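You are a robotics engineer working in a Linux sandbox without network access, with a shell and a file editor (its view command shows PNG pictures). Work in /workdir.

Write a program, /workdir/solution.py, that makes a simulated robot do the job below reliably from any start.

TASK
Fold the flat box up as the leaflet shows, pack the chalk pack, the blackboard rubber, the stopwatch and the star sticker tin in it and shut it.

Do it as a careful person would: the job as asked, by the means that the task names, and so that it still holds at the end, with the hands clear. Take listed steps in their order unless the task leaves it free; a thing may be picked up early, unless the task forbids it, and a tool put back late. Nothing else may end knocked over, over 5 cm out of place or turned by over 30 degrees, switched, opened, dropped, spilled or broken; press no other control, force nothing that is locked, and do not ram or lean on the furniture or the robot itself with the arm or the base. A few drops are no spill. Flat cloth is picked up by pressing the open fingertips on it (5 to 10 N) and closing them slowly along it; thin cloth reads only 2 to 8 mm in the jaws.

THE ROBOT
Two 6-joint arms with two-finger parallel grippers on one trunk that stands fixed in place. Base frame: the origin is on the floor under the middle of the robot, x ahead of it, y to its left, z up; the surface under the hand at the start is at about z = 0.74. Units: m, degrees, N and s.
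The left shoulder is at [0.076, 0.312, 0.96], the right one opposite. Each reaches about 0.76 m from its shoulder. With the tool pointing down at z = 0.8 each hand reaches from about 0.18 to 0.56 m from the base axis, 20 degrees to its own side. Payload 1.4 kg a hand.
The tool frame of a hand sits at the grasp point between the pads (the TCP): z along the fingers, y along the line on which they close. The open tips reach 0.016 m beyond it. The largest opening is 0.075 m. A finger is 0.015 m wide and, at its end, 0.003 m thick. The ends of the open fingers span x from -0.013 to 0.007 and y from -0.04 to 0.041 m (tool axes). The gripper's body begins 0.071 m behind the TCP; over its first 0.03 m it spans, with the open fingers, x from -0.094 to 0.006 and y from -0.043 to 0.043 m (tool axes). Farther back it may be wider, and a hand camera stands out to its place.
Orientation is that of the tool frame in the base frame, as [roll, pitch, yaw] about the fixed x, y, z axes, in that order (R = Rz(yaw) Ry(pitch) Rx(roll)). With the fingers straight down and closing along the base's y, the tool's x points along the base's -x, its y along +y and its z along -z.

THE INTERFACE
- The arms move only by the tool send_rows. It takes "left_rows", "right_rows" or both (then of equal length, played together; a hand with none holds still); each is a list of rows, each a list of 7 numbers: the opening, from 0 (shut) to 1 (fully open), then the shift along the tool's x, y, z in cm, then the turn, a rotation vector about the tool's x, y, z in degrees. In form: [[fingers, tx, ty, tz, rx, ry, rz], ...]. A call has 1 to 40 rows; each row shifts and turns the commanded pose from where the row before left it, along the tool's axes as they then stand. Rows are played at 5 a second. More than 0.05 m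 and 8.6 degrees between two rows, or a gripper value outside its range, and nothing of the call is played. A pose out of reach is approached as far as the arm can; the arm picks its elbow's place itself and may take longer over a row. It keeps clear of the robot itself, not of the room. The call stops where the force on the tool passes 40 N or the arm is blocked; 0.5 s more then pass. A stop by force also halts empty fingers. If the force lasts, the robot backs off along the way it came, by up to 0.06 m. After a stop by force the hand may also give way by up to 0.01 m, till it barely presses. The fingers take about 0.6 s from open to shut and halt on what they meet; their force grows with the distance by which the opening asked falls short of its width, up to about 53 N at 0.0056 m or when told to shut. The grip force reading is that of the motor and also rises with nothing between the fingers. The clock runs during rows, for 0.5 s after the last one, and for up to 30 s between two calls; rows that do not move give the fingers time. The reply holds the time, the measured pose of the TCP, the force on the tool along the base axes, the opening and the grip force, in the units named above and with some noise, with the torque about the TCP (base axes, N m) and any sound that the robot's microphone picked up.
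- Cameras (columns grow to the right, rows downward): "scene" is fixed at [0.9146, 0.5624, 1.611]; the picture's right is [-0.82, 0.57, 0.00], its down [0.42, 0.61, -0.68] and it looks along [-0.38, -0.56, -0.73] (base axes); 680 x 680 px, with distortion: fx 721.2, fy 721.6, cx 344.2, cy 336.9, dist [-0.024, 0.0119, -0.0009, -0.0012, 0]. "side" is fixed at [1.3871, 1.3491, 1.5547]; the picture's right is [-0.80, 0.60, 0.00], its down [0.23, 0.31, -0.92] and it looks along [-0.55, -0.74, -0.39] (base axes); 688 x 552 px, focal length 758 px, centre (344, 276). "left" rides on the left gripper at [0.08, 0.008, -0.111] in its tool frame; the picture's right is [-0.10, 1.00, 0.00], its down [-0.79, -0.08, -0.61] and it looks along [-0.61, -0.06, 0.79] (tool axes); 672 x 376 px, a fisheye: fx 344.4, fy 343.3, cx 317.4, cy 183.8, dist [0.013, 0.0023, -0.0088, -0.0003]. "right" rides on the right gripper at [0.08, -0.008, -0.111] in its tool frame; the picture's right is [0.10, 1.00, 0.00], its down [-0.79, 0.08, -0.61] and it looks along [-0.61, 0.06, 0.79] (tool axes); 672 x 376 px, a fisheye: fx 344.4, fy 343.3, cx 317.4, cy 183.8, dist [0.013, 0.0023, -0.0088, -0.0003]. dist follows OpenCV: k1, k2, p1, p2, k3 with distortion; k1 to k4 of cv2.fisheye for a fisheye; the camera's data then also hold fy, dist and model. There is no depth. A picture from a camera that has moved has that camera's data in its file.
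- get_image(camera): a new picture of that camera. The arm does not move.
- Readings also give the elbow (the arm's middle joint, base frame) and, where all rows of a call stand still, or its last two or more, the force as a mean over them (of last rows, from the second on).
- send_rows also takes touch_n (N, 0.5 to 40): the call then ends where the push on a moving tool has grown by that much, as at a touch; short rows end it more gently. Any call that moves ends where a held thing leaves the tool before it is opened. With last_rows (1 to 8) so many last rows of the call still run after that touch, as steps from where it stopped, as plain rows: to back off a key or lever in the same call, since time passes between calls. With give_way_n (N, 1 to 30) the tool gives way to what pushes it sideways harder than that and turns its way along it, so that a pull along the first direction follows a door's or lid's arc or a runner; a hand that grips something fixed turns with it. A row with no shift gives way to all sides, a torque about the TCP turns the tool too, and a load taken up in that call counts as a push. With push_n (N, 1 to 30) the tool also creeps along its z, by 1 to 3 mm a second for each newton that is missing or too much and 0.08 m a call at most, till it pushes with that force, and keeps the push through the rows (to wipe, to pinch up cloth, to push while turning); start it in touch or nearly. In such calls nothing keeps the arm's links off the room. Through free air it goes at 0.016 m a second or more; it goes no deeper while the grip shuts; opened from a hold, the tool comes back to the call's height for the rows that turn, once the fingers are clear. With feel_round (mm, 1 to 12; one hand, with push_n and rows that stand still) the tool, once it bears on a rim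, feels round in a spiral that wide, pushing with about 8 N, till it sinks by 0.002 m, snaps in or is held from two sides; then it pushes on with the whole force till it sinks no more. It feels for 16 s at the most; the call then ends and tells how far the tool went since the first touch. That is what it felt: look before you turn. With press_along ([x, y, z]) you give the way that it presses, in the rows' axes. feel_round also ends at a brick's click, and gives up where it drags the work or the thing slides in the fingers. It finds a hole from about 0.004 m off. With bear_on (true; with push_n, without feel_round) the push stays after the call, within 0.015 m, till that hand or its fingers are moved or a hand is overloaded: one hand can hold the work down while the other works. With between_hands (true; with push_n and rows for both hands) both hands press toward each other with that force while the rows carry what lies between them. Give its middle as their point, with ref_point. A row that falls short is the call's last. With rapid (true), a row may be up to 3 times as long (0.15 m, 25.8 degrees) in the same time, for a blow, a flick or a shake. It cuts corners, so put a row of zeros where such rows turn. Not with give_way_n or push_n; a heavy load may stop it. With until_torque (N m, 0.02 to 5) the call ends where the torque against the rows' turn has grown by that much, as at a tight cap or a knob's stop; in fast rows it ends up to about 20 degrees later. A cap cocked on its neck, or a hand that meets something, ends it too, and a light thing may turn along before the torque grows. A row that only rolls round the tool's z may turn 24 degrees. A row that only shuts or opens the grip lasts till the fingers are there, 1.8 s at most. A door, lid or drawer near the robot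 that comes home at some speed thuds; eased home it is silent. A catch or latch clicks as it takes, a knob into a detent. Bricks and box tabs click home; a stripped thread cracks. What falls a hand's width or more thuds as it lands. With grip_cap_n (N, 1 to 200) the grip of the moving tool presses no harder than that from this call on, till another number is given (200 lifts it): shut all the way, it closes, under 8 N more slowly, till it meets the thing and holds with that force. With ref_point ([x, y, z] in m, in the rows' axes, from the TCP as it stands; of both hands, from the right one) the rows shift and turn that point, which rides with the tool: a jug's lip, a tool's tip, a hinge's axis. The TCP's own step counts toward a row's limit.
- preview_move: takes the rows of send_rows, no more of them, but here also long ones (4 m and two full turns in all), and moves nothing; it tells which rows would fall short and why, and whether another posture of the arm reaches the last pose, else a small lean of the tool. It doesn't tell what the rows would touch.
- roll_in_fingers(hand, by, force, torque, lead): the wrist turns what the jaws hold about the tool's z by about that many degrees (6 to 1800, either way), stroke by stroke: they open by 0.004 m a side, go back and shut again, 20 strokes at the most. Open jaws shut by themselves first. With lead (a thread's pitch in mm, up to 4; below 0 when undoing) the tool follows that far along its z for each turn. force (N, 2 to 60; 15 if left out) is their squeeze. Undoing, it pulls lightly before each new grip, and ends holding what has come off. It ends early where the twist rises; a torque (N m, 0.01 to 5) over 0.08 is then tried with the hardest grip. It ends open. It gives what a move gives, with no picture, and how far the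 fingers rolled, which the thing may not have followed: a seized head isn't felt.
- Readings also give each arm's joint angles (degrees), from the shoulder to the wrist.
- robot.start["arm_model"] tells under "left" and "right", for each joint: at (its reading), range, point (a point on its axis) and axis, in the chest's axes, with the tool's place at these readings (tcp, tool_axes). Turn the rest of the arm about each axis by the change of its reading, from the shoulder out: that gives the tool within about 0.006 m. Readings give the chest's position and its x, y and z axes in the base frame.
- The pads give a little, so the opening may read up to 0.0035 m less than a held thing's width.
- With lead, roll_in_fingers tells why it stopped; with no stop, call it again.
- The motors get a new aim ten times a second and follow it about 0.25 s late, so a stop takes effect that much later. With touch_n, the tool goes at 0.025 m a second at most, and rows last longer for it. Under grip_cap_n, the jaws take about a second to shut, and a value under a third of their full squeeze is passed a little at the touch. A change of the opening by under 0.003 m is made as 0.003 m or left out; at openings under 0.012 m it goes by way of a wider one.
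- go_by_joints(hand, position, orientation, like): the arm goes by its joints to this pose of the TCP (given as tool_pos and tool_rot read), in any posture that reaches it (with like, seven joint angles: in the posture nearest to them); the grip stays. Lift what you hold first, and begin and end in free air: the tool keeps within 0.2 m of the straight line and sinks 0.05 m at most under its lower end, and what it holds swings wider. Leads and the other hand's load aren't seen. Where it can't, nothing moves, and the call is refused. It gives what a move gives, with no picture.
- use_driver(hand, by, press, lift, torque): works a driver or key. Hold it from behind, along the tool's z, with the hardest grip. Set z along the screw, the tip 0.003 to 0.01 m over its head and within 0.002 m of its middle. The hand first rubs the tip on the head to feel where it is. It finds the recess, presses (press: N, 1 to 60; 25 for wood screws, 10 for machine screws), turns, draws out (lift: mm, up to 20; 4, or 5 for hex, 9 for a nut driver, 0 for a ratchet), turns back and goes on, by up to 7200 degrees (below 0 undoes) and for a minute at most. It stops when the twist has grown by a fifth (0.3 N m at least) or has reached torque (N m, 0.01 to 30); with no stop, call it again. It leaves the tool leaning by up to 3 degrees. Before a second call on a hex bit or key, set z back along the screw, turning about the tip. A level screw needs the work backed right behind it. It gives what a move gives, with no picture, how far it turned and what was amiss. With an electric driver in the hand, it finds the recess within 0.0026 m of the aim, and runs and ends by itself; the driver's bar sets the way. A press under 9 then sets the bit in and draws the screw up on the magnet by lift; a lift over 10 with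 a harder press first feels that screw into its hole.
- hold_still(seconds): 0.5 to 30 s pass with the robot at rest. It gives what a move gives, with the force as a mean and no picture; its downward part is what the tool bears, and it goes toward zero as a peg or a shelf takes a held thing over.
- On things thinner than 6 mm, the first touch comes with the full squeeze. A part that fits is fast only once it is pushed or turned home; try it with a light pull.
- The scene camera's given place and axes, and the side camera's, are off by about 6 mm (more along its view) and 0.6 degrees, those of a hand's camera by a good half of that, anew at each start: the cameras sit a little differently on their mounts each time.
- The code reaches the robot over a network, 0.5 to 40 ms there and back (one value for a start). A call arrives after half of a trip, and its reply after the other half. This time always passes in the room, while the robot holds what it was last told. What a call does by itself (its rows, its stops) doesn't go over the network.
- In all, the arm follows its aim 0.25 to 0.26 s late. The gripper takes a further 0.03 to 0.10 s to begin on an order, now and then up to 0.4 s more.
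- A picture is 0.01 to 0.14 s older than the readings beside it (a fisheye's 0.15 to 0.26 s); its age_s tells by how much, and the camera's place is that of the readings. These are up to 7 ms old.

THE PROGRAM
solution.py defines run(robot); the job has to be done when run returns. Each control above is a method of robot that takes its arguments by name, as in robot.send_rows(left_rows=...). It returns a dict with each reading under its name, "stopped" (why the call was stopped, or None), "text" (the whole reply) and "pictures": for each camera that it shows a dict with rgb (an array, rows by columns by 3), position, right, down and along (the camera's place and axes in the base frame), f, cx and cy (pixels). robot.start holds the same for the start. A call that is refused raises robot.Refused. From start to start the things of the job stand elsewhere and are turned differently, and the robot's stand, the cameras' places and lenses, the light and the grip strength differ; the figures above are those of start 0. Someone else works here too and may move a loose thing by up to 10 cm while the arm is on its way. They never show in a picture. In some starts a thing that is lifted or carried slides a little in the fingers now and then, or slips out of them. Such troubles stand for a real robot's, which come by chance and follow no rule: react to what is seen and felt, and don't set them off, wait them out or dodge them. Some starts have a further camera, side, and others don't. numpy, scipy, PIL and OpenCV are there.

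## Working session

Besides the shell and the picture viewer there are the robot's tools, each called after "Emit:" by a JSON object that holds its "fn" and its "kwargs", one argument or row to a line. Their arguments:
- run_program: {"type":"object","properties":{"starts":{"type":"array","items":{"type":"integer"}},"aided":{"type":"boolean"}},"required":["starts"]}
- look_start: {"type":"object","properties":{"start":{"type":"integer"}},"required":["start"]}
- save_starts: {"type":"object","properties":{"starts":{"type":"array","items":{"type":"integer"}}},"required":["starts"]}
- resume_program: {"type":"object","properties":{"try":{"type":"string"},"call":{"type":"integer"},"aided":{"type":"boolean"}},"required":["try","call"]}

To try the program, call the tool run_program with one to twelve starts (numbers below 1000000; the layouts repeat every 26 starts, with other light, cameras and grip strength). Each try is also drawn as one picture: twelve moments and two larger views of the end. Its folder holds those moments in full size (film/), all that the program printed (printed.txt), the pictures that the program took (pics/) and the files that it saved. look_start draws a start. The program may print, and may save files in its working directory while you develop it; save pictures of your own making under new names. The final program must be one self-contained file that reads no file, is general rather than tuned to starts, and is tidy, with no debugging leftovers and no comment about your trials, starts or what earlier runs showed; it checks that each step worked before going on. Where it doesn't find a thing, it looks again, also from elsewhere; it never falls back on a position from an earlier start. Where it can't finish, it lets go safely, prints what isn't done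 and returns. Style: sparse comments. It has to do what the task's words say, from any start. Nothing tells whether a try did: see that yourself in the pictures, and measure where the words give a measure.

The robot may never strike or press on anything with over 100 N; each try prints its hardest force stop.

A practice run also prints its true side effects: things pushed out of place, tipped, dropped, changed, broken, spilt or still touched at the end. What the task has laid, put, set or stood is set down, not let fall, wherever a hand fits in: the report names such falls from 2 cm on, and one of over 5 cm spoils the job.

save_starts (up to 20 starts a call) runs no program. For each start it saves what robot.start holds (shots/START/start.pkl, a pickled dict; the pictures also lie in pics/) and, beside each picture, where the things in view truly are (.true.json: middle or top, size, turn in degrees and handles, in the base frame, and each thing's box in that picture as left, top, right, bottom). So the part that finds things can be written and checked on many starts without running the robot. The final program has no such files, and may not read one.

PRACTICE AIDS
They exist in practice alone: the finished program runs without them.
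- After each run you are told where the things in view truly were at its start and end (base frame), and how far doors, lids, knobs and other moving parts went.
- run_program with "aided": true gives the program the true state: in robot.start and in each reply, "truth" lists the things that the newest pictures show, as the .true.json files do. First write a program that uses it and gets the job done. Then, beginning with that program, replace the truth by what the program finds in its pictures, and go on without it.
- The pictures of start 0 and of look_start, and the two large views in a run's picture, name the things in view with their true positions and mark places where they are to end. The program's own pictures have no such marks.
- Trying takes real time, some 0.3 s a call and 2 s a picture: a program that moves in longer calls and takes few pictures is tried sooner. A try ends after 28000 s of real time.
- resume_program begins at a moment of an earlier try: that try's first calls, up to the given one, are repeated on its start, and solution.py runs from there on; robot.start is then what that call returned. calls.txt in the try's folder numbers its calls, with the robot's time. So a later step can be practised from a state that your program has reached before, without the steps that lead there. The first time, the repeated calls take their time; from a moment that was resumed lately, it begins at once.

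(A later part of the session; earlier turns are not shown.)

```bash
cd /workdir; cat fold.py
```

```text
# ---------------------------------------------------------------- handling the box

FRONT = ('front', 'top', 'inner', 'left front ear', 'right front ear')
SIDES_PLACE, EARS_PLACE, FRONT_PLACE = (0.39, -0.15, -129), (0.385, -0.12, -151), (0.39, -0.135, -143)
SET = 0.59  # share of its sharpest fold that a crease keeps after half a minute


def hand_of(name):
    return -1 if 'left' in name else 1


def swing(box):
    return box.angles['back'] + box.angles['lid']


def rising(degrees, out=X):
    """The way along a flap that has risen so far, and the normal of its inner face."""
    c, s = heading(degrees)[:2]
    return out * c + Z * s, Z * c - out * s


def bear(arm, spot):
    """Touch lightly first, so that the force acts from where the fingertip really is."""
    light = slack(spot).but(force=-5 * Z)
    arm.move(slack(spot).but(0.012 * Z), slack(spot), light, step=0.012)
    here = arm.tip(spot.at)
    arm.move(light.but(p=here), spot.but(p=here))
    arm.busy = True


def lift_off(arm, height=0.07):
    aim, arm.busy = slack(arm.aim), False
    return [aim, aim.but(0.012 * Z), aim.but(height * Z)]


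def take(arm, grip, press=0):
    arm.move(grip, step=0.012, grip_cap_n=200)
    arm.move(*widths(grip, *np.linspace(0.7 * grip.width / MM, 0, 4), 0), grip.but(width=0, force=-press * Z))
    arm.busy = True
    if arm.width < 0.0012:
        raise Again('the fingers are empty')


def let_go(arm, width=30, distance=0.055):
    aim, arm.busy = slack(arm.aim), False
    arm.move(aim, *widths(aim, 0.4 * width, 0.8 * width, width, width), backed(aim, distance, width=width * MM))


class Handler(Station):
    def whims(self, count):
        """Some noise for a choice, so that a step that has failed is tried in another way."""
        return self.chance.normal(0, 0.002 * min(self.goes['setback'], 3), count)

    def holder(self, arm, worker, spots, boxes, force):
        """The best way for a shut hand to press one of the spots while the other arm is at work, and its room."""
        leans = [(0, 0), *product((15, 30, 42), range(0, 360, 45))]
        turns = np.array([attitude(camera, *lean) for camera in range(0, 360, 30) for lean in leans])
        aims = [Aim(p, R, 0, -force * Z) for p in self.box.point([(*spot, 3) for spot in spots])
                for R in turns[inverse(arm.side, p - turns @ TIP, turns)[1] > 0] if self.table.support(p) > 0.008]
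        if not aims:
            return None, -1
        room = margins(arm, [[aim] for aim in aims], self.around, worker)
        order = np.argsort([0.0003 * lean_of(aim) for aim in aims] - np.minimum(room, 0.025))[:400]
        aims = [aims[i] for i in order]
        room = margins(arm, [[aim, slack(aim).but(HOVER)] for aim in aims], boxes + self.around, worker)
        best = np.argmax(np.minimum(room, 0.025) - [0.0003 * lean_of(aim) for aim in aims])
        return aims[best], room[best]

    def teamwork(self, options, find_holder, most=3):
        """From options (arm, path, cost, details), the one that leaves most room with a holding hand beside it."""
        room = np.zeros(len(options))
        for arm in self.arms:
            own = [i for i, option in enumerate(options) if option[0] is arm]
            if own:
                room[own] = np.minimum(margins(arm, [options[i][1] for i in own], self.around), 0.02)
        best, costs = (-np.inf, None), [option[2] for option in options] + self.whims(len(options))
        for i in np.argsort(costs - room)[:most]:
            (arm, path, _, details), cost = options[i], costs[i]
            if room[i] - cost > best[0]:
                hold, hold_room = find_holder(self.other(arm), Sweep(arm, path), path[-1].p)
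                self.note(arm.name, room[i], hold_room, cost)
                best = max(best, (min(room[i], hold_room) - cost, (min(room[i], hold_room), arm, details, hold)), key=lambda b: b[0])
        return best[1]

    def front_grips(self):
        return [self.box.aim((x, -83, 24), attitude(camera, lean, 0), 36)
                for x, camera, lean in product(range(-75, 76, 25), (0, 180), (-45, -35, -20, 0, 20, 35, 45))]

    def front_holder(self, arm, worker, boxes=()):
        grips = self.front_grips()
        room = margins(arm, [[grip, backed(grip, 0.05)] for grip in grips], self.around, worker)
        sweep = Sweep(arm, grips)
        own = np.min([sweep.gap_from(box, skip=FRONT) for box in [self.box, *boxes]], 0)
        room = np.minimum(room, np.where(own < 0.006, own - 0.02, own + 0.01))
        best = np.argmax(np.minimum(room, 0.025) - [1e-4 * lean_of(grip) for grip in grips])
        return grips[best], room[best]

    def clearance(self, box, origins):
        """Room for the box at each origin: off the tray and the leaflet, clear of the robot, and on the table."""
        R, t = panel_frames(box)
        rim = (np.einsum('nij,nj->ni', R[OWNER], SPOTS * MM) + t[OWNER])[::3] - box.origin + origins[:, None]
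        feet = box.point([(x, y, 0) for x in (-90, 110) for y in (-95, 80)]) - box.origin + origins[:, None]
        return np.min([self.tray.distance(rim).min(1) - 0.012 - 0.02 * (self.tray.distance(rim * [1, 1, 0] + TABLE * Z).min(1) == 0),
                       self.table.distance(rim).min(1) - 0.015, rim[..., 0].min(1) - 0.165,
                       self.table.support(feet).min(1)], 0)

    def drawback(self, box, origins, place):
        """What speaks against the box at each origin, reckoned like a lack of room."""
        lack = np.maximum(0.008 - self.clearance(box, origins), 0)
        astray = np.linalg.norm(origins[:, :2] - place[:2], axis=1)
        return 0.002 * ((astray / 0.03) ** 2 + (wrap(box.yaw - place[2]) / 9) ** 2 + (lack / 0.003) ** 2)

    def room_at(self, box, step):
        here, self.box = self.box, box
        room = next(step())
        self.box = here
        return min(room, 0.01) + 2 * min(room, 0)

    def better_place(self, step, place, snags):
        """Where, near the place that suits the step, the box should go first, if anywhere."""
        origins = table_grid(np.array(place[:2]) - [0.1, 0.16], (21, 27), 0.01).reshape(-1, 3)
        boxes = [self.box.at(origins[0], place[2] + change) for change in range(-30, 31, 3)]
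        costs = np.array([self.drawback(box, origins, place) for box in boxes]) + 0.004
        luck = np.argsort(costs.ravel() - 0.005 * self.chance.gumbel(size=costs.size))
        best = self.room_at(self.box, step) - self.drawback(self.box, self.box.origin[None], place)[0] - 0.003 * snags, None
        for k, i in zip(*np.unravel_index([costs.argmin(), *luck[:30]], costs.shape)):
            if 0.01 - costs[k, i] > best[0] + 0.002:
                box = self.box.at(origins[i], boxes[k].yaw)
                best = max(best, (self.room_at(box, step) - costs[k, i], box), key=lambda b: b[0])
        return best[1]

    def drag(self, goal):
        """Slide the flat blank a stretch toward the goal under both hands' fingertips."""
        box = self.box
        share = min(1, 0.1 / np.linalg.norm(goal.origin - box.origin), 15 / max(abs(wrap(goal.yaw - box.yaw)), 1))
        stages = [between(box, goal, share * t / 0.8) for t in np.linspace(0, 1, 9)]
        options = {arm: [] for arm in self.arms}
        spots = [*product((-70, 0, 70), (-160, -110, -50, 10, 60, 110, 170, 230)), *product((-125, 125), (-110, 0, 110, 230))]
        for arm, spot in product(self.arms, spots):
            points = np.array([stage.point((*spot, 3)) for stage in stages])
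            if self.table.support(points).min() > 0.015:
                pull = 3.5 * unit(points[-1] - points[0]) - 10 * Z
                turns = [natural(arm, points[4], lean, twist) for lean, twist in product((0, 15, 30, 42), (-70, 0, 70))]
                paths = [[Aim(p, R, 0, pull) for p in points] for R in turns]
                room = margins(arm, [path[::4] + [slack(path[0]).but(HOVER)] for path in paths], self.around)
                score = np.minimum(room, 0.02) - [0.0003 * lean_of(path[0]) for path in paths] + self.whims(len(paths))
                options[arm] += [(score[i], paths[i], Sweep(arm, paths[i][::8])) for i in np.argsort(-score)[:2] if room[i] > 0]

        def merit(pair):
            (ours, left, sweep), (theirs, right, other) = pair
            middle = (left[0].p + right[0].p) / 2 - box.point((0, 70, 0))
            spread = min(np.linalg.norm(left[0].p - right[0].p), 0.35) - np.linalg.norm(middle)
            return min(ours, theirs, sweep.gap_to(other).min() - 0.01) + 0.04 * spread

        pair = max(product(*options.values()), key=merit, default=None)
        if not pair:
            raise Again('no room for the arms')
        paths = {arm: path for arm, (_, path, _) in zip(self.arms, pair)}
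        self.approach({arm: slack(path[0]).but(HOVER) for arm, path in paths.items()})
        for arm, path in paths.items():
            bear(arm, path[0].but(force=-10 * Z))
        self.box = between(box, goal, share)
        self.bot.move({arm: [aim.but(arm.aim.p - path[0].p) for aim in path] for arm, path in paths.items()}, step=0.008)
        self.bot.move({arm: lift_off(arm) for arm in self.arms})

    def wall_grips(self):
        if self.box.angles['inner'] > 80:
            return self.front_grips()
        grips = []
        for name in ('left side', 'right side'):
            s = hand_of(name)
            for y, flip, lean in product((-25, 0, 25), (-1, 1), (-30, -15, 0, 15, 30)):
                R = turn(Z, lean) @ np.column_stack([s * flip * Y, -flip * Z, -s * X])
                if self.box.angles[name] > 25:
                    grips.append(self.box.aim((s * 128, y, MID), R, 40, name=name))
        return grips

    def haul(self, arm, goal):
        """Take the box, held by a wall, as far toward the goal as the arm has room."""
        grip = slack(arm.aim)
        stages = [between(self.box, goal, t) for t in np.linspace(0, 1, 9)]
        path = [carried(grip, self.box, stage).but(0.004 * Z) for stage in stages]
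        room = margins(arm, [[aim] for aim in path], self.around, Sweep(self.other(arm), [self.other(arm).aim]))
        end = max(np.cumprod(room > min(room[0], 0.003) - 0.003).sum() - 1, 0)
        self.box = stages[end]
        arm.move(*path[:end + 1], path[end].but(-0.004 * Z), path[end].but(-0.004 * Z, force=-6 * Z))

    def carry(self, goal):
        stages = [between(self.box, goal, t) for t in np.linspace(0, 1, 5)]
        grips, best = self.wall_grips(), (-np.inf, None, None)
        skip = FRONT if self.box.angles['inner'] > 80 else family('left side') + family('right side')
        for arm in self.arms:
            room = margins(arm, [[aim] for grip in grips for aim in [backed(grip, 0.05)] + [carried(grip, self.box, stage) for stage in stages]],
                           self.around).reshape(len(grips), -1)
            room[:, 0] = np.minimum(room[:, 0], Sweep(arm, grips).gap_from(self.box, skip=skip) - 0.004)
            score = np.clip(np.minimum.accumulate(room, 1), -0.005, 0.012).sum(1) - [2e-4 * lean_of(grip) for grip in grips]
            best = max(best, (score.max(), arm, grips[score.argmax()]), key=lambda b: b[0])
        _, arm, grip = best
        self.approach({arm: backed(grip, 0.05), self.other(arm): parking(self.other(arm))[0]})
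        take(arm, grip)
        self.haul(arm, goal)
        let_go(arm)

    def free_hands(self):
        """Let go of whatever the hands hold or press, and draw them back."""
        for arm in self.arms:
            arm.relax()
            if arm.aim.p[2] < 0.9 or arm.busy:
                arm.aim = arm.aim.but(p=arm.tip(arm.aim.at))
                with suppress(Again):
                    let_go(arm, max(arm.width / MM + 12, arm.aim.width / MM), 0.045)
                    arm.move(arm.aim.but(Z * np.clip(0.86 - arm.aim.p[2], 0.02, 0.07)))

    def achieve(self, what, step, done, place, tries=4):
        """Repeat a step till the pictures show it done. A step first yields the room that its plan leaves, then acts."""
        moves = snags = self.goes['setback'] = 0
        while not done(self.box.angles):
            if tries == 0:
                raise GiveUp(what)
            try:
                goal = moves < 7 and swing(self.box) < 120 and self.better_place(step, place, snags)
                if goal:
                    moves, snags = moves + 1, 0
                    (self.carry if self.wall_grips() else self.drag)(goal)
                else:
                    tries -= 1
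                    for room in step():
                        if room < -0.008:
                            raise Again('no room for the arms')
                    self.goes['setback'] += 1
            except Again as reason:
                self.note(reason)
                self.goes['setback'] += 1
                snags += 1
                self.free_hands()
            self.look()


# ---------------------------------------------------------------- sides, ears and front wall


class Folder(Handler):
    def lift_blank(self):
        """Pin the left side, get the blank up by its right edge, and so start both side creases."""
        box, push = self.box, 11 + 2 * (self.goes['lift'] % 3)

        def plan(camera, y):
            def outer(p, lean, force=(0, 0, 0), width=75):
                R = turn(Y, lean) @ attitude(camera)
                return box.aim(p, R, width, force, at=TIP + np.sign(R[0, 1]) * Y * width / 2 * MM)

            def rim(angle, radius=252.3, over=0):
                return np.array([-101.5, y, MID]) + np.array([radius, over]) @ rising(angle)

            def hooked(angle, width=75):
                lean, depth = np.interp(angle, [6, 58], [25, 32]), np.interp(angle, [6, 58], [24, 32])
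                return outer(rim(angle, over=-1.5) - depth * rising(90 - lean)[0], lean, width=width)

            butt = [outer((159, y, z), 3.5) for z in (60, 12, 4, 0)]
            butt += [outer((x, y, 0), 3.5, (-push * share, 0, -4)) for x, share in ((158, 0), (156, 0.2), (154, 0.4), (152, 0.7), (151, 1))]
            flick = [outer(rim(a, over=-1.5), 3.5 - min(0.7 * a, 23), np.array([-push, 1.5]) @ rising(a))
                     for a in (2, 6, 12, 19, 26, 33, 38)]
            flick += [outer(rim(38, 268), -17), outer(rim(27, 274), 0)]
            hook = [outer(p, 25) for p in ((175, y, 50), (170, y, 7), (140, y, 5))] + [hooked(a) for a in range(6, 59, 4)]
            hook += [hooked(58, width) for width in (65, 52, 39, 26, 13, 0, 0)]
            lower = []
            for tilt in np.linspace(58, 0, 13):
                flap = 58 + (58 - tilt) * 0.45
                p = rim(tilt, 203) + 17 * rising(flap)[0]
                lower.append(box.aim(p, turn(Y, 90 - flap) @ attitude(camera)))
            return butt, flick, hook, lower

        options = []
        for camera, y in product((90, -90), (-25, 0, 25, 50)):
            parts = plan(camera, y)
            path = [parts[0][0], parts[0][-1], parts[1][3], parts[1][6], *parts[2][1:16:4], parts[3][0], parts[3][-1]]
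            options.append((self.right, path, 5e-5 * abs(y - 25), parts))
        tilted = [box.folded({'left side': a}).resting_on('left side') for a in (30, 60)]

        def in_line(arm, worker, push):
            return self.holder(arm, worker, [(-124, box.local(push)[1] + y) for y in (-10, 5)], tilted, 22)

        room, _, parts, pin = self.teamwork(options, in_line)
        yield room
        butt, flick, hook, lower = parts
        started = box.angles['left side'] > 9
        self.approach({self.left: slack(pin).but(HOVER), self.right: hook[0] if started else butt[0]})
        bear(self.left, pin)
        self.expect({'left side': (27, 16), 'right side': (42, 22)})
        self.goes['lift'] += 1
        if not started:
            self.right.move(*butt, step=0.012)
            self.right.move(*flick, step=0.045, degrees=8)
        self.right.move(*hook)
        self.right.busy = True
        off = lift_off(self.left)
        self.left.move(*off[:2], off[1].but(box.R @ [-0.05, 0, 0.08]))
        self.right.move(*lower, lower[-1].but(force=-8 * Z))
        self.bot.wait(3)
        let_go(self.right, 36)

    def fold_side(self, name):
        """Push a side over almost flat and hold it there, so that it springs back to upright."""
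        box, s, start = self.box, hand_of(name), self.box.angles[name]
        press = 19 + 2 * self.goes[name]

        def plan(camera, y, tilt):
            def at(angle, force=0):
                lean = np.interp(angle, [30, 75, 110], [35, 10, 0])
                along, inward = rising(angle, s * X)
                finger = rising(max(angle, 90 - lean), s * X)
                depth, off = np.interp(angle, [90, 130], [13, 9]), np.interp(angle, [90, 120, 150], [5, 3.5, 2.5])
                p = np.array([s * 101.5, y, MID]) + 49.3 * along - np.array([depth, off]) @ finger
                return box.aim(p, turn(Y, s * lean) @ attitude(camera, tilt, -90), 0, force * inward)
            return at

        options = []
        for arm, camera, y, tilt in product(self.arms, (90, -90), (-45, 0, 45), (0, 12, 24)):
            at = plan(camera, y, tilt)
            path = [at(start).but(box.R @ X * s * 0.015 + 0.05 * Z), at(start), at(75, 3), at(110, 6), at(150, press)]
            options.append((arm, path, 1e-4 * abs(y) + 4e-4 * tilt, at))
        boxes = [box.folded({name: a}) for a in (start, 80, 120, 150)]

        def in_line(arm, worker, push):
            spots = [(-s * x, box.local(push)[1] + y) for x, y in product((25, 50, 75), (-25, 0, 25))]
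            return self.holder(arm, worker, spots, boxes, 22)

        room, arm, at, hold = self.teamwork(options, in_line, 5)
        yield room
        beside = at(start).but(box.R @ X * s * 0.015)
        self.approach({arm: beside.but(0.05 * Z), self.other(arm): slack(hold).but(HOVER)})
        bear(self.other(arm), hold)
        self.expect({name: (start, 35)})
        arm.move(beside, *[at(a, np.interp(a, [start, 135], [0, 7])) for a in np.linspace(start, 135, 12)])
        self.goes[name] += 1
        self.expect({name: (90, 20), **{ear: (-25, 20) for ear in family(name)[1:]}})
        for force in np.linspace(10, press, 4):
            arm.move(at(150, force))
            self.bot.wait(1)
        self.bot.wait(30)
        beside = at(90).but(box.R @ X * s * 0.012)
        arm.move(*[at(a) for a in np.linspace(150, 90, 7)], beside, beside.but(0.05 * Z))
        self.other(arm).move(*lift_off(self.other(arm)))

    def fold_ear(self, name, top):
        """Take an ear by its faces from above and roll the wrist."""
        s, way, now = hand_of(name), 1 if 'back' in name else -1, self.box.angles[name]
        box = self.box.folded({PANELS[name][0]: 92})

        def plan(flip, slant):
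            R = turn(Z, s * way * slant) @ np.column_stack([flip * way * Y, np.cross(-s * X, flip * way * Y), -s * X])
            p = (s * 133, way * (126 if flip > 0 else 113 - 0.4 * min(slant, 0)), MID)
            return lambda angle, width=0: box.folded({name: angle}).aim(p, R, width, name=name)

        options = []
        grips = [(1, 0), (1, 14), (1, 24), (-1, 0), (-1, 14), (-1, -14)]
        for arm, (flip, slant), ahead, end in product(self.arms, grips, (0, 15, 30), (top, 110)):
            at, start = plan(flip, slant), now + ahead
            if start < end - 30 and (end == top or now < 45):
                path = [at(start, 68).but(0.04 * Z)] + [at(a) for a in np.linspace(start, end, 5)]
                options.append((arm, path, 2e-4 * (ahead + abs(slant)) + 4e-4 * (top - end), (at, start, end)))
        spots = list(product((-65, 0, 65), (-165, -115, -45, 45, 112, 170, 240)))
        boxes = [box.folded({name: a}) for a in (0, 45, 90, 135)]
        room, arm, (at, start, end), hold = self.teamwork(options, lambda arm, worker, _: self.holder(arm, worker, spots, boxes, 11))
        yield room
        self.approach({arm: at(start, 68).but(0.04 * Z), self.other(arm): slack(hold).but(HOVER)})
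        bear(self.other(arm), hold)
        self.expect({name: (now, 30)})
        take(arm, at(start, 68))
        self.expect({name: (SET * end, 60)})
        arm.move(*[at(a) for a in np.linspace(start, end, 15)])
        self.bot.wait(25 * (end == top))
        arm.move(*[at(a) for a in np.linspace(end, SET * end, 9)])
        let_go(arm)
        self.other(arm).move(*lift_off(self.other(arm)))

    def start_front(self, tilt=52):
        """Pin the front wall and tip the box toward it by its right side, so that a finger gets under the wall later."""
        box, options = self.box, []
        for camera, lean, y in product((-90, 90), (0, 15, 25), (0, 20)):
            grip = box.aim((101.5, y, 26), attitude(camera, lean, 90), 40)
            path = [about(grip.but(width=0), box.point((0, -86.5, MID)), box.R @ X, a) for a in np.linspace(0, tilt, 11)]
            options.append((self.right, [grip.but(HOVER)] + path[::2], 2e-4 * (25 - lean), (grip, path)))
        spots = [(x, -116) for x in (-50, -20, 10)]
        boxes = [box.folded({'front': a}).resting_on('front') for a in (0, tilt)]
        room, _, (grip, path), pin = self.teamwork(options, lambda arm, worker, _: self.holder(arm, worker, spots, boxes, 20))
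        yield room
        self.approach({self.right: grip.but(HOVER), self.left: slack(pin).but(HOVER)})
        bear(self.left, pin)
        take(self.right, grip)
        self.expect({'front': (22, 12)})
        self.right.move(*path)
        self.bot.wait(3)
        self.right.move(*path[:3:-1])
        off = lift_off(self.left, 0.02)
        self.left.move(*off, off[-1].but(box.R @ [0, -0.04, 0.05]))
        self.right.move(*path[3::-1])
        let_go(self.right)

    def fold_front(self):
        """Raise the front wall, roll it over the ears between the open fingers, and pinch its tabs into their slots."""
        box, start = self.box, self.box.angles['front']

        def plan(camera, first_x, first_tilt):
            def finger(which, y, z, lean, width, force=(0, 0), x=-40, tilt=0):
                R = turn(X, lean) @ attitude(camera, tilt, 180)
                return box.aim((x, y, z), R, width, (0, *force), at=TIP + which * np.sign(R[1, 1]) * Y * width / 2 * MM)

            def raising(angle):
                lean = np.interp(angle, [50, 90], [28, 20])
                along, inward = rising(angle, -Y)
                p = [0, -86.5, MID] + 104 * along - np.array([16, 4]) @ rising(max(angle, 90 - lean), -Y)
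                x, tilt = np.interp(angle, [45, 90], [first_x, -40]), np.interp(angle, [45, 90], [first_tilt, 0])
                return finger(1, *p[1:], lean, np.interp(angle, [30, 70], [0, 62]), 3 * inward[1:], x, tilt)

            def rolling(angle):
                (c, s), (half_c, half_s) = heading(angle)[:2], heading(angle / 2)[:2]
                y, z = -86.5 + 6.8 * half_s + 36 * s - 4 * c, 50.6 + 6.8 * half_c + 36 * c + 2 * s
                lean, force = np.interp(angle, [90, 140, 180], [20, 6, 0]), np.interp(angle, [0, 30, 100, 180], [4, 7, 7, 0])
                width = (y + 89) / heading(lean)[0] + np.interp(angle, [60, 100], [25, 0]) if angle > 60 else 62
                return finger(1, y, z, lean, min(width, 62), (force * max(c, 0), -force * s))

            up = [raising(a) for a in range(15, 91, 5) if a > min(start, 80) - 5]
            down = [slack(up[0]).but(box.R @ [0, -0.025, z]) for z in (0.05, 0)]
            low = [finger(1, -62, 20, 0, 30)] + [finger(1, -60, z, 0, 32) for z in (12, 6)]
            return down, up, [rolling(a) for a in range(10, 151, 10)], low, lambda width, push=3: finger(-1, max(-88.5, -83.5 - width / 2), 6, 0, width, (0, -push))

        options = []
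        for camera, x, tilt in product((0, 180), (-40, -60), (0, 15)):
            down, up, over, low, pinch = parts = plan(camera, x, tilt)
            options.append((self.left, down + [up[0], up[len(up) // 2], up[-1]] + over[::4] + low[-1:], 3e-4 * tilt, parts))
        spots = list(product((-30, 0, 30, 65), (0, 25, 50)))
        room, arm, parts, hold = self.teamwork(options, lambda arm, worker, _: self.holder(arm, worker, spots, [box], 20))
        yield room
        down, up, over, low, pinch = parts
        self.approach({arm: down[0], self.right: slack(hold).but(HOVER)})
        bear(self.right, hold)
        arm.move(*down)
        self.expect({'front': (50, 25), 'inner': (35, 20)})
        arm.follow(*up, stride=3, degrees=8, persist=2)
        arm.follow(*over, degrees=8, persist=2)
        arm.relax()
        arm.move(*low, step=0.005, persist=2)
        for width in (21, 18, 18, 18):
            if box.local(arm.tip())[2] > 9:
                arm.move(*[pinch(width)] * 3, *[pinch(width + 11, 7)] * 4, persist=3)
        arm.move(*[pinch(width) for width in (21, 21, 16, 16, 12, 12)], persist=3)
        self.seat_tabs(pinch)
        arm.aim = Aim(arm.tip(), arm.aim.R)
        let_go(arm, 30, 0.08)
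        self.right.move(*lift_off(self.right, 0.04 if self.right.aim.p[2] > TABLE + 0.03 else 0.08))

    def seat_tabs(self, pinch):
        """Pinch the double wall flat; if its tabs don't click in, press on its top and loosen the pinch."""
        left, right, clicks = self.left, self.right, self.bot.clicks
        self.expect({'front': (90, 25), **dict.fromkeys(FRONT[1:] + ('left side', 'right side'), (90, 0))})
        left.busy = True
        for force in (0, 18, 24, 29, 33):
            for _ in range(4):
                left.move(*[pinch(0)] * 5, persist=3)
                if left.width < 0.0105:
                    break
                left.move(*[pinch(left.width / MM + 5, 6)] * 3, persist=3)
            if force == 18:
                bear(right, self.over_front_wall().but(force=-force * Z))
            if force:
                right.move(right.aim.but(force=-force * Z), persist=2)
            if self.bot.clicks < clicks + 2:
                left.move(*[pinch(12.5)] * 5, persist=3)
            if self.bot.clicks >= clicks + 2:
                break

    def over_front_wall(self):
        """Take the right hand's fingertips to where they lie across the top of the wall that the left hand pinches."""
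        left, right = self.left, self.right
        right.move(*lift_off(right, 0.085))
        self.box = self.box.at(self.box.point((0, self.box.local(left.tip())[1] + 84.5, 0)), self.box.yaw)
        choices = list(product((50, 65, 80), (90, 270), (0, 15, -15, 30, -30, 45, -45), (0, 12, 24)))
        tops = [self.box.aim((x, -83, 53), attitude(camera + skew, lean, 0)) for x, camera, skew, lean in choices]
        room = margins(right, [[top, top.but(0.03 * Z)] for top in tops], [], Sweep(left, [left.aim]))
        top = tops[np.argmax(np.minimum(room, 0.01) - [1e-4 * abs(skew) + 2e-4 * lean for _, _, skew, lean in choices])]
        self.go({right: top.but(0.03 * Z)})
        return top

    def walls(self):
        self.achieve('lifting the blank', self.lift_blank, lambda now: now['left side'] > 18 and now['right side'] > 25,
                     SIDES_PLACE, 6)
        for name in ('right side', 'left side'):
            self.achieve(f'folding up the {name}', lambda: self.fold_side(name), lambda now: now[name] > 86.5, SIDES_PLACE)
        for end, top, enough in (('front', 140, 74), ('back', 153, 85)):
            for name in (f'right {end} ear', f'left {end} ear'):
                self.achieve(f'folding in the {name}', lambda: self.fold_ear(name, top), lambda now: now[name] > enough,
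                             EARS_PLACE, 6)
        self.achieve('starting the front wall', self.start_front, lambda now: now['front'] > 15, FRONT_PLACE)
        self.achieve('locking the front wall', self.fold_front, lambda now: now['front'] > 82 and now['inner'] > 75,
                     FRONT_PLACE, 3)
```

```bash
cd /workdir; cat lid.py main.py; sed -n '/^CREASING_PLACE/p;/def crease_lid/,/^    def [a-z]/p' bak/lid_081.py; cat dev2.py x4.py x5.py
```

```text
# ---------------------------------------------------------------- back wall and lid

BACK_PLACE = (0.388, -0.12, -124)
FLAP_PLACES = {'right wing': (0.37, -0.115, -128), 'tuck': (0.365, -0.1, -154), 'left wing': (0.35, -0.1, -84)}
SHUTTING_PLACE = (0.368, -0.105, -103)
AJAR_FROM, NEARLY_SHUT = 135, 157
WINGS_IN = {'back': (91, 0), 'left wing': (88, 0), 'right wing': (88, 0)}
SHUT = {**WINGS_IN, 'lid': (91, 0), 'tuck': (100, 0)}
FLAP_OUT = {**WINGS_IN, 'lid': (83, 3), 'tuck': (50, 12)}
AJAR = {**WINGS_IN, 'lid': (70, 8), 'tuck': (98, 12)}
OPEN = {'back': (52, 15), 'lid': (32, 15), 'tuck': (100, 10), 'left wing': (72, 8), 'right wing': (72, 8)}


def swung(box, angle, share=0.77):
    """The box with its lid at this angle from the table; the back wall takes a share of the change till it is upright."""
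    back = min(90, box.angles['back'] + (angle - swing(box)) * share)
    return box.folded({'back': back, 'lid': angle - back})


def clear(arm, paths, stages, skip=()):
    """How far each path keeps the hand, its pads apart, from the box as it stands at each of its aims."""
    balls = Sweep(arm, [aim for path in paths for aim in path]).balls[:, ABOVE_PADS].reshape(len(paths), len(stages), -1, 3)
    return np.min([(stage.distance(balls[:, i], skip) - RADII[ABOVE_PADS]).min(1) for i, stage in enumerate(stages)], 0)


def clamping(box, s, flip, out, first_lean, last_lean):
    """A fingertip on a wing as the lid swings over. The right hand is open, so that its other finger lands on the lid."""
    name = 'right wing' if s > 0 else 'left wing'
    shut = swung(box, NEARLY_SHUT).folded({name: 92})
    reach = shut.point((72, 200, 0), 'lid') - shut.point((114.5, 264, 0), name)

    def at(angle, wing, force=0, gap=0):
        stage = swung(box, angle).folded({name: wing})
        inward = stage.frame(name)[0][:, 2]
        z = box.R @ unit(np.r_[np.tan(np.radians([-s * out, np.interp(angle, [60, 140], [first_lean, last_lean])])), -1])
        tip = stage.point((s * 114.5, 264, s - 1.5 - gap), name) - box.R @ Y * np.interp(angle, [100, 150], [0, 0.005])
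        drive = box.R @ [0, np.interp(angle, [60, 100], [0, -0.7]), np.interp(angle, [75, 100, 125, 150], [0, -2, -2, -2.5])]
        push = (inward * force + drive) * (force > 0)
        if s < 0:
            x = unit(np.cross(inward, z))
            x *= np.sign(x @ box.R @ Y) * flip
            return Aim(tip, np.column_stack([x, np.cross(z, x), z]), 0, push)
        across, width = unit(unit(reach) + Z * np.interp(angle, [60, 120], [0.25, 0])), np.linalg.norm(reach)
        z = unit(z - (z @ across) * across)
        way = -np.sign(np.cross(across, z) @ box.R @ X)
        return Aim(tip, np.column_stack([np.cross(way * across, z), way * across, z]), width, push, (0.006, -way * width / 2, 0.0135))
    return at


class Lidder(Folder):
    def with_front_held(self, options, stages):
        return self.teamwork(options, lambda arm, worker, _: self.front_holder(arm, worker, stages))

    def raise_back(self):
        """Lift the box by its front to get a finger under a wing, and fold up the back wall with the lid."""
        box = self.box
        ups = [box.folded({'back': min(a, 90), 'lid': max(a - 90, 0)}) for a in np.linspace(min(swing(box) + 23, 50), 115, 9)]
        downs = [box.folded({'back': back, 'lid': 13}) for back in (90, 70, 50, 37)]

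        def plan(y, lean, trail):
            def at(stage, force=0):
                z = box.R @ attitude(0, lean, np.interp(swing(stage), [65, 115], [0, trail]))[:, 2]
                _, along, inward = stage.frame('lid')[0].T
                across = unit(np.cross(along, z))
                tip = stage.point((138, y, 0), 'lid') + 0.04 * (z - max(z @ inward, 0) * inward)
                return Aim(tip, np.column_stack([np.cross(across, z), across, z]), SPAN, force * across, TIP - Y * SPAN / 2)

            up = [at(ups[0])] + [at(stage, 3) for stage in ups]
            down = [at(stage, force) for stage, force in zip(downs, (1.5, 1, 0, 0))]
            return up[0].but(box.R @ X * 0.042), up, down + [backed(down[-1], 0.07)]

        options = []
        for y, lean, trail in product((210, 240), (48, 42), (0, 15, 30)):
            beside, up, down = parts = plan(y, lean, trail)
            gap = clear(self.right, [up[1:]], ups, ['right wing'])[0]
            options.append((self.right, [beside, *up[1::2], down[-1]], max(-gap, 0) + 4e-4 * (48 - lean) + 1e-4 * trail, parts))
        room, arm, (beside, up, down), grip = self.with_front_held(options, ups[-1:])
        yield room
        self.approach({self.left: backed(grip, 0.05), arm: beside.but(0.05 * Z)})
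        take(self.left, grip)
        arm.move(beside)
        held = slack(self.left.aim)
        self.left.move(about(held, box.point((0, -86.5, 0)), box.R @ X, 8).but(0.03 * Z))
        arm.move(up[0])
        self.expect({'back': (40, 25), 'lid': (12, 10)})
        self.left.move(held, held.but(force=-12 * Z))
        arm.move(*up)
        self.bot.wait(8)
        arm.move(*down)
        let_go(self.left)

    def fold_flap(self, name):
        """Take a wing or the tuck flap by its faces and bend it well over, swinging the lid where that makes room."""
        box, now, out = self.box, self.box.angles[name], PANELS[name][1]
        arm = self.left if 'left' in name else self.right
        if name == 'tuck':
            spots, along, slants, swings = [(-20, 318), (20, 318)], X, range(30, 106, 15), (-20, 0, 20)
        else:
            spots, along, slants, swings = [(117 * out[0], y) for y in (225, 250)], Y, (40, 55, 70, 90), (0, 20, 40)
        grips = []
        for spot, slant, flip in product(spots, slants, (1, -1)):
            z = -heading(slant)[:2] @ [along, out]
            grips.append(((*spot, MID), np.column_stack([np.cross(flip * Z, z), flip * Z, z])))
        options = []
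        for top, change in product((136, 128, 119), swings):
            stages = [swung(box, swing(box) + change * t, 0.7).folded({name: now + (top - now) * t}) for t in np.linspace(0, 1, 6)]
            stages.append(box.folded({name: SET * top}))
            paths = [[stage.aim(*grip, name=name) for stage in stages] for grip in grips]
            for grip, path, gap in zip(grips, paths, clear(arm, paths, stages, [name])):
                cost = 5e-5 * abs(change) + 4e-4 * (136 - top) + 2 * max(-0.001 - gap, 0)
                ends = [backed(path[i], 0.035, width=0.05) for i in (0, -1)]
                options.append((arm, path[::2] + path[5:6] + ends, cost, (grip, top, change)))
        room, _, (grip, top, change), hold = self.with_front_held(options, [swung(box, swing(box) + max(swings))])
        yield room

        def at(angle, share):
            return swung(box, swing(box) + change * share, 0.7).folded({name: angle}).aim(*grip, name=name)

        first = at(now, 0).but(width=0.05)
        self.approach({arm: backed(first, 0.035), self.other(arm): backed(hold, 0.05)})
        take(self.other(arm), hold, 6)
        self.expect({name: (now, 20), 'back': (box.angles['back'], 8), 'lid': (box.angles['lid'], 6)})
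        take(arm, first)
        self.expect({name: (SET * top, 45), 'back': (box.angles['back'], 8), 'lid': (box.angles['lid'], 6)})
        arm.move(*[at(now + (top - now) * t, t) for t in np.linspace(0, 1, 16)])
        self.bot.wait(20)
        arm.move(*[at(top * (SET + (1 - SET) * t), t) for t in np.linspace(1, 0, 7)])
        let_go(arm, 40, 0.035)
        let_go(self.other(arm))

    def crease_tuck(self):
        """Push the flap down between the open fingers and pinch it flat on the lid, so that it will pass the front wall."""
        box, start, now = self.box, swing(self.box), self.box.angles['tuck']

        def plan(camera, x, top, slant):
            R = box.R @ turn(X, top - 90) @ attitude(camera, slant, 180)

            def at(angle, tuck, radius, behind=25):
                stage = swung(box, angle)
                _, along, inward = stage.frame('lid')[0].T
                c, s = heading(tuck)[:2] * radius * MM
                width = s + behind * MM
                tip = stage.point((x, 300, MID), 'lid') + c * along + s * inward
                return Aim(tip, R, width, at=TIP + np.sign(inward @ R[:, 1]) * Y * width / 2)

            down = [backed(at(start, now, 25), 0.03), at(start, now, 25), at(start + 1, now + 14, 25),
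                    at(top, max(now + 20, 108), 27), at(top, 128, 34, 12), at(top, 142, 41, 5), at(top, 158, 48, 4)]
            pinch = at(top, 180, 48, 0)
            away = [at(angle, 180, depth).but(width=0.07, at=TIP - np.sign(down[0].at[1]) * Y * 0.03)
                    for angle, depth in ((top - 8, 40), (start + 4, 20), (start + 4, -20))]
            return down, pinch, away

        options = []
        for camera, x, top, slant in product((0, 180), (-40, 0, 40), (62, 70, 78), (-15, 0, 15, 30)):
            down, pinch, away = parts = plan(camera, x, top, slant)
            options.append((self.right, down[::2] + away, 5e-4 * (top - 62) + 1e-4 * abs(slant), parts))
        room, arm, (down, pinch, away), hold = self.with_front_held(options, [swung(box, 85)])
        yield room
        self.approach({arm: down[0], self.left: backed(hold, 0.05)})
        take(self.left, hold, 6)
        self.expect({'tuck': (100, 30), 'back': (41, 12), 'lid': (18, 12)})
        for aim in down[1:]:
            arm.move(aim, step=0.008)
        arm.move(*widths(pinch, 14, 7, 0, 0, 0), grip_cap_n=200)
        self.bot.wait(15)
        arm.move(*widths(pinch, 20, 40, 60), *away)
        let_go(self.left)

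    def shut_lid(self):
        """Swing the lid over unless it is ajar already, and press it home."""
        right = self.right
        if swing(self.box) < AJAR_FROM:
            clamps, rooms = zip(*(self.best_clamp(arm) for arm in self.arms))
            yield min(rooms)
            self.swing_over(dict(zip(self.arms, clamps)))
            self.hand_over()
            x, y, _ = self.box.local(right.aim.p)
            R = right.aim.R
        else:
            x, y = 0, 0
            turns = [natural(right, self.box.origin, lean, twist) for lean, twist in product((0, 12, 24), (0, -50, 50))]
            room = margins(right, [[Aim(self.box.point((x, y, z)), R) for z in (50, 130)] for R in turns], self.around)
            R = turns[np.argmax(np.minimum(room, 0.01))]
            yield room.max()
            self.approach({right: Aim(self.box.point((x, y, 130)), R)})
        self.expect(SHUT, FLAP_OUT, AJAR, OPEN)
        for lid, weight in ((68, 6), (74, 8), (80, 11), (86, 15), (92, 20)):
            height = 54 + (86.5 - y) / np.tan(np.radians(lid))
            right.move(Aim(self.box.point((x, y, height)), R, 0, -weight * Z), step=0.004)
        self.bot.wait(15)
        right.move(*lift_off(right))

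    def best_clamp(self, arm):
        start, wing = swing(self.box), self.box.angles[f'{arm.name} wing']
        choices = [c for c in product((1, -1), (20, 30), (0, 15, 30, 42), (0, 10, 20)) if c[3] <= c[2]]
        options = [clamping(self.box, -arm.side, *choice) for choice in choices]
        paths = [[at(start, wing, 0, 30)] + [at(a, 92, 10) for a in np.linspace(start, NEARLY_SHUT, 6)] for at in options]
        room = margins(arm, paths, self.around)
        best = np.argmax(np.minimum(room, 0.02) - [5e-5 * sum(choice[1:]) for choice in choices] + self.whims(len(room)))
        return options[best], room[best]

    def swing_over(self, clamps):
        """Swing the lid over between two fingertips that press its wings in."""
        box, start = self.box, swing(self.box)
        wings = {arm: box.angles[f'{arm.name} wing'] for arm in self.arms}
        self.approach({arm: at(start, wings[arm]).but(box.R @ X * -arm.side * 0.035) for arm, at in clamps.items()})
        angles = [a for a in (65, 72, 80, 90, 100, 110, 118, 126, 134, 142, 150, NEARLY_SHUT) if a > start]
        over = [(a, np.interp(a, [90, 120], [86, 93]), np.interp(a, [80, 120, 142, 158], [5, 8, 8, 6])) for a in angles]
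        self.box = box.at(box.point((0, -6, 0)), box.yaw)
        self.expect(AJAR, FLAP_OUT, OPEN)
        self.bot.move({arm: [at(start, wings[arm], 0, 6), at(start, wings[arm]), at(start, 80, 3), at(start, 86, 5),
                             *[at(*stage) for stage in over]] for arm, at in clamps.items()}, step=0.04)

    def hand_over(self):
        """Take the fingertips off the wings; the right hand shuts toward its other finger, which keeps the lid down."""
        left, right, clamp, away = self.left, self.right, self.right.aim, slack(self.left.aim)

        def rear(width):
            return TIP - np.sign(clamp.at[1]) * Y * width / 2

        def hold(twist, width=clamp.width):
            return Aim(spot, turn(Z, twist) @ clamp.R, width, -4 * Z, rear(width))

        spot = right.tip(rear(clamp.width))
        right.move(hold(0).but(force=clamp.force * [1, 1, 0] - 4 * Z))
        self.bot.move({right: [hold(0), hold(15)], left: [away, away.but(self.box.R @ [-0.03, 0, 0]), away.but(self.box.R @ [-0.06, 0, 0.02])]})
        right.move(hold(50), *[hold(50, width) for width in np.linspace(clamp.width, 0, 7)], hold(50, 0))

    def lid_flaps(self):
        self.achieve('folding up the back wall', self.raise_back, lambda now: now['back'] + now['lid'] > 42, BACK_PLACE)
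        for name, place in FLAP_PLACES.items():
            self.achieve(f'folding in the {name}', lambda: self.fold_flap(name), lambda now: now[name] > 63, place)
            if name == 'tuck':
                self.achieve('creasing the tuck', self.crease_tuck, lambda now: now['tuck'] > 97, place)

    def close(self):
        self.achieve('shutting the lid', self.shut_lid, lambda now: now['back'] + now['lid'] > 176 and now['tuck'] > 80,
                     SHUTTING_PLACE, 5)


# ---------------------------------------------------------------- the job


def do_job(job):
    stages = {'finding the flat box': job.survey, 'folding its walls': job.walls, 'folding its lid': job.lid_flaps,
              'packing it': job.pack, 'shutting it': job.close}
    for i, stage in enumerate(stages.values()):
        try:
            stage()
        except (GiveUp, Again, job.bot.robot.Refused) as reason:
            print(f'Stuck at: {reason}. Not done: {", ".join(list(stages)[i:])}.')
            break
    else:
        print('The box is folded, packed and shut.')
    job.withdraw()
    if job.tray_home:
        print('Not done: putting the tray back.')


def run(robot):
    do_job(Packer(robot))
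CREASING_PLACE = (0.345, -0.115, -94)
    def crease_lid(self, top=131):
        """Push the lid well past upright and hold it there, so that it springs back less once it is shut."""
        box, start = self.box, swing(self.box)

        def plan(camera, x):
            def at(angle, force=0, gap=0):
                lean = np.interp(angle, [46, 90, 120], [25, 0, -5])
                along, inward = box.R @ rising(max(angle, 90 + lean), Y)[0], box.R @ rising(max(angle, 90 + lean), Y)[1]
                depth, off = np.interp(angle, [110, 170], [22, 55]), np.interp(angle, [90, 140], [5.5, 1]) + gap
                p = swung(box, angle, 1).point((x, 299, 0), 'lid') - (depth * along + off * inward) * MM
                return Aim(p, box.R @ attitude(camera, lean, -90), 0, force * inward)
            return at

        options = []
        for camera, x in product((0, 180), (35, 50, 70)):
            at = plan(camera, x)
            options.append((self.right, [at(start, 0, 15).but(0.04 * Z)] + [at(a) for a in np.linspace(start, top, 5)], 0, at))
        room, arm, at, hold = self.with_front_held(options, [swung(box, top - 6)])
        yield room
        self.approach({arm: at(start, 0, 15).but(0.04 * Z), self.left: backed(hold, 0.05)})
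        take(self.left, hold, 6)
        self.expect({'back': (46, 12), 'lid': (20, 10)})
        arm.move(at(start, 0, 15), *[at(a, 2) for a in np.linspace(start, top, 12)])
        self.bot.wait(25)
        self.goes['crease'] += 1
        arm.move(*[at(a, 1) for a in np.linspace(top, 80, 8)], at(70), at(65, 0, 10), at(65, 0, 10).but(0.05 * Z))
        let_go(self.left)

    def crease_tuck(self):

import pickle,os,sys,time,traceback
SHORT={'left side':'Ls','right side':'Rs','left front ear':'LF','right front ear':'RF','left back ear':'LB','right back ear':'RB','front':'F','inner':'I','back':'B','lid':'lid','tuck':'tk','left wing':'Lw','right wing':'Rw'}
LONG={'front':'front wall','top':'wall top','inner':'inner wall','back':'back wall','tuck':'lid flap','left wing':'left lid wing','right wing':'right lid wing'}
I=lambda v:'('+','.join('%d'%round(x) for x in v)+')'
class Proxy:
    def __init__(s,robot): s.robot,s.start,s.Refused,s.n,s.truth,s.fresh,s.t=robot,robot.start,robot.Refused,0,{},set(),0;s.take(robot.start)
    def take(s,r):
        s.t=r.get('time_s',s.t)
        if r.get('truth'): s.fresh={x['name'] for x in r['truth']};s.truth.update({x['name']:x for x in r['truth']})
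    def __getattr__(s,k):
        def f(**kw):
            s.n+=1;t0=time.time();r=getattr(s.robot,k)(**kw);TIMES[k]+=time.time()-t0;s.take(r)
            for c,p in r.get('pictures',{}).items(): p['n']=s.n
            if k in('send_rows','hold_still') and JOB[0] and JOB[0].table and kw.get('seconds',9)>2: say('  .',arms=[a for a in JOB[0].arms if a.name+'_rows' in kw or a.busy],reply=r)
            return r
        return f
TIMES=Counter();T0=time.time();JOB=[None];VERBOSE=False;LOG=[];STATES={};SEEN=set()
def true_box(P):
    t=P.truth;fb=t['flat box'];yaw=fb['yaw']
    if {'flat box back wall','flat box front wall'}<=P.fresh:
        d=np.array(t['flat box back wall']['pivot'])-t['flat box front wall']['pivot'];yaw=np.degrees(np.arctan2(d[1],d[0]))-90
    a={k:t['flat box '+LONG.get(k,k)]['now'] for k in NAMES if 'flat box '+LONG.get(k,k) in t};a['inner']=a['top']=(a.get('inner',0)+a.get('top',0))/2
    return Box([*fb['centre'][:2],.74],yaw).folded(a)
def say(tag,arms=(),reply=None,show=None):
    job=JOB[0];P=job.bot.robot;b=job.box;out=f'{tag} #{P.n} t{P.t:.0f}'
    if 'flat box' in P.truth:
        T=true_box(P);out+=f" d{I(b.local(T.origin)[:2])}{wrap(T.yaw-b.yaw):+.0f}"+(f" tilt{P.truth['flat box']['tilt']}" if P.truth['flat box']['tilt']>1 else '')
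        for k in SHORT:
            fresh='flat box '+LONG.get(k,k) in P.fresh
            if reply is not None:
                if fresh and abs(T.angles[k]-b.angles[k])>3: out+=f' {SHORT[k]}={T.angles[k]:.0f}'
            elif k in(show or()) or fresh and abs(T.angles[k]-b.angles[k])>3.5: out+=f" {SHORT[k]}={b.angles[k]:.0f}/{T.angles[k]:.0f}{'' if fresh else '?'}"
    else: out+=' '+I([*b.origin[:2]*1000,b.yaw])+''.join(f' {SHORT[k]}={b.angles[k]:.0f}' for k in show or())
    if reply is not None:
        old=job.bot.reply;job.bot.reply=reply
        if ' I=' in out or ' F=' in out: out+=' T%.0f'%P.truth.get('flat box wall top',{}).get('now',-1)
        for h in arms: out+=f" |{h.name[0]} {I(b.local(h.tip(h.aim.at)))} F{I(b.R.T@h.read('ft_force'))} w{1000*h.width:.0f}"
        job.bot.reply=old
        out+=''.join(' '+l[:60] for l in reply['text'].split('\n') if 'click' in l or 'thud' in l or 'stopped' in l)
    if reply is not None: out=re.sub(r' (LF|RF|Ls|Rs)=(8[7-9]|9[0-5])| t\d+','',out).replace('stopped in row','STOP')
    if reply is None or VERBOSE: print(out)
    else: MOVES.append(out)
MOVES=[];_print=print;QUIET=False;SUM=[]
def print(*a,**k):
    line=' '.join(map(str,a));MOVES.append(line)
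    if not QUIET or re.match('Stuck|The box|Not done|real|.*Error',line,re.S): _print(line)
def snapshot(job):
    d={k:v for k,v in vars(job).items() if k not in('bot','arms','left','right','lenses','scene','table')}
    d['tray']=job.tray and(job.tray.origin,job.tray.yaw)
    return pickle.dumps(plain(dict(job=d,arms=[{k:v for k,v in vars(a).items() if k!='bot'} for a in job.arms],n=job.bot.robot.n)))
def plain(x):
    if isinstance(x,Box): return ('Box',x.origin,x.yaw,x.angles)
    if isinstance(x,Aim): return ('Aim',vars(x))
    if isinstance(x,Thing): return ('Thing',[k for k,v in THINGS().items() if v.colour is x.colour][0],x.origin,x.yaw)
    if isinstance(x,dict): return {k:plain(v) for k,v in x.items()}
    if isinstance(x,list): return [plain(v) for v in x]
    return x
THINGS=lambda:{'tray':TRAY,**globals().get('ITEMS',{})}
def rich(x):
    if isinstance(x,tuple) and x and isinstance(x[0],str):
        return Box(*x[1:]) if x[0]=='Box' else Aim(**x[1]) if x[0]=='Aim' else THINGS()[x[1]].at(*x[2:]) if x[0]=='Thing' else x
    if isinstance(x,dict): return {k:rich(v) for k,v in x.items()}
    if isinstance(x,list): return [rich(v) for v in x]
    return x
LASTROWS=[0]
def instrument(cls):
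    rows=Bot.rows
    def rows2(s,p): LASTROWS[0]=rows(s,p);return LASTROWS[0]
    Bot.rows=rows2
    look,survey,achieve,trk=cls.look,cls.survey,cls.achieve,track
    def track2(views,box,doubts):
        r=trk(views,box,doubts);track2.last=f'v{len(views)} s{r[1]:.2f}'
        P=JOB[0].bot.robot
        LOG.append(dict(n=P.n,views=[(v.lens,v.pose) for v in views],prior=plain(box),doubts=dict(doubts),truth='flat box' in P.truth and plain(true_box(P)),fresh=set(P.fresh)));return r
    globals()['track']=track2
    def look2(s,*a,**k):
        d=s.outcomes[0];r=look(s,*a,**k);say('  look '+track2.last,show=d);STATES[s.bot.robot.n]=snapshot(s);return r
    def survey2(s):
        survey(s);say('survey '+I([*s.box.origin[:2]*1000,s.box.yaw]));STATES[s.bot.robot.n]=snapshot(s)
    def achieve2(s,what,*a,**k):
        if not a[1](s.box.angles): print(what,'at',I([*s.box.origin[:2]*1000,s.box.yaw]))
        SUM.append(' '+''.join(x[0] for x in what.split()[-3:] if x not in('the','in','up'))+':')
        try: return achieve(s,what,*a,**k)
        finally: SUM.append('!'*(s.goes['setback']-1))
    for nm in('carry','drag','slide_tray'): setattr(cls,nm,(lambda f,c:lambda s,g:(SUM.append(c),f(s,g))[1])(getattr(cls,nm),nm[0]))
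    cls.look,cls.survey,cls.achieve=look2,survey2,achieve2
    def note(s,*w):
        if isinstance(w[0],Short):
            k=min(int(n) for n in re.findall(r'fall short\D*(\d+)',str(w[0])))-1;row=LASTROWS[0][min(k,len(LASTROWS[0])-1)]
            w=(re.sub(r'would fall short|the arm would|; short.*','',str(w[0])),[(I(np.degrees(v[1]['q'])),round(1000*Sweep(a,[v[1]['aim']]).room[0]),round(1000*Sweep(a,[v[1]['aim']]).gap_to(Sweep(s.other(a),[s.other(a).aim]))[0])) for a,v in row.items()],[I(np.degrees(a.q)) for a in s.arms])
        if 0: w=(re.sub(r'row \d+.*?\(|; no clear.*|; another.*','',str(w[0])),'gap',float(Sweep(s.left,[s.left.aim]).gap_to(Sweep(s.right,[s.right.aim]))[0]),'room',[round(1000*Sweep(a,[a.aim]).room[0]) for a in s.arms],[I(np.degrees(a.q)) for a in s.arms])
        if w[0] in globals().get('ITEMS',()) and len(w)==2: return MOVES.append('    %s %.2f'%w)
        if w[0] in('left','right'): return MOVES.append('    '+' '.join(str(round(1000*x) if isinstance(x,(float,np.floating)) else x) for x in w))
        note0(s,*w)
    cls.note=note
    note0=lambda s,*w:print('   ',*[round(1000*x) if isinstance(x,(float,np.floating)) else str(x)[:200] for x in w])
def begin(robot,cls,run=None,call=None):
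    instrument(cls);P=Proxy(robot)
    if run:
        import glob;d=pickle.load(open(glob.glob(f'/workdir/runs/{run}*/state.pkl')[0],'rb'));st=rich(pickle.loads(d['states'][call]));STATES.update({k:v for k,v in d['states'].items() if k<=call})
        P.n=call;first=robot.start if 'left_tool_pos' in robot.start else P.hold_still(seconds=.5)
        P.start=dict(first,pictures=d['pictures']);job=cls(P);vars(job).update(st['job']);job.outcomes=[{}];job.tray=TRAY.at(*st['job']['tray']);job.scene.pose=d['scene']
        job.table=Table.__new__(Table);vars(job.table).update(d['table'])
        for a,v in zip(job.arms,st['arms']): vars(a).update(v)
    else: job=cls(P)
    JOB[0]=job;return job
def finish(job,pics=True):
    print('real s',round(time.time()-T0),'cpu',round(time.process_time()),re.sub(r' \w+:(?= |$)','',''.join(SUM)))
    open('moves.txt','w').write('\n'.join(MOVES))
    pickle.dump(dict(states=STATES,pictures=job.bot.robot.start['pictures'],scene=job.scene.pose,table=job.table and vars(job.table)),open('state.pkl','wb'))
    if pics:
        for e in LOG: e['views']=[({k:v for k,v in l.items() if k!='rgb'},cv2.imencode('.png',l['rgb'])[1],p) for l,p in e['views']]
        pickle.dump(LOG,open('log.pkl','wb'))
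def err():
    e=sys.exc_info()[1]
    return repr(e) if isinstance(e,GiveUp) else '\n'.join(l for l in traceback.format_exc().split('\n') if '^^' not in l and '~~' not in l)[-500:]
def run(robot):
    global QUIET
    job=begin(robot,Packer);QUIET=True
    try: do_job(job)
    except Exception: print(err())
    finally: finish(job)
def run(robot):
    global VERBOSE
    job=begin(robot,Packer,'074_start14',949)
    try:
        job.achieve('creasing the flap', job.crease_tuck, lambda now: now['tuck'] > 96, FLAP_PLACES['tuck'], 2)
        job.close()
    except Exception: print(err())
    finally: finish(job)
```

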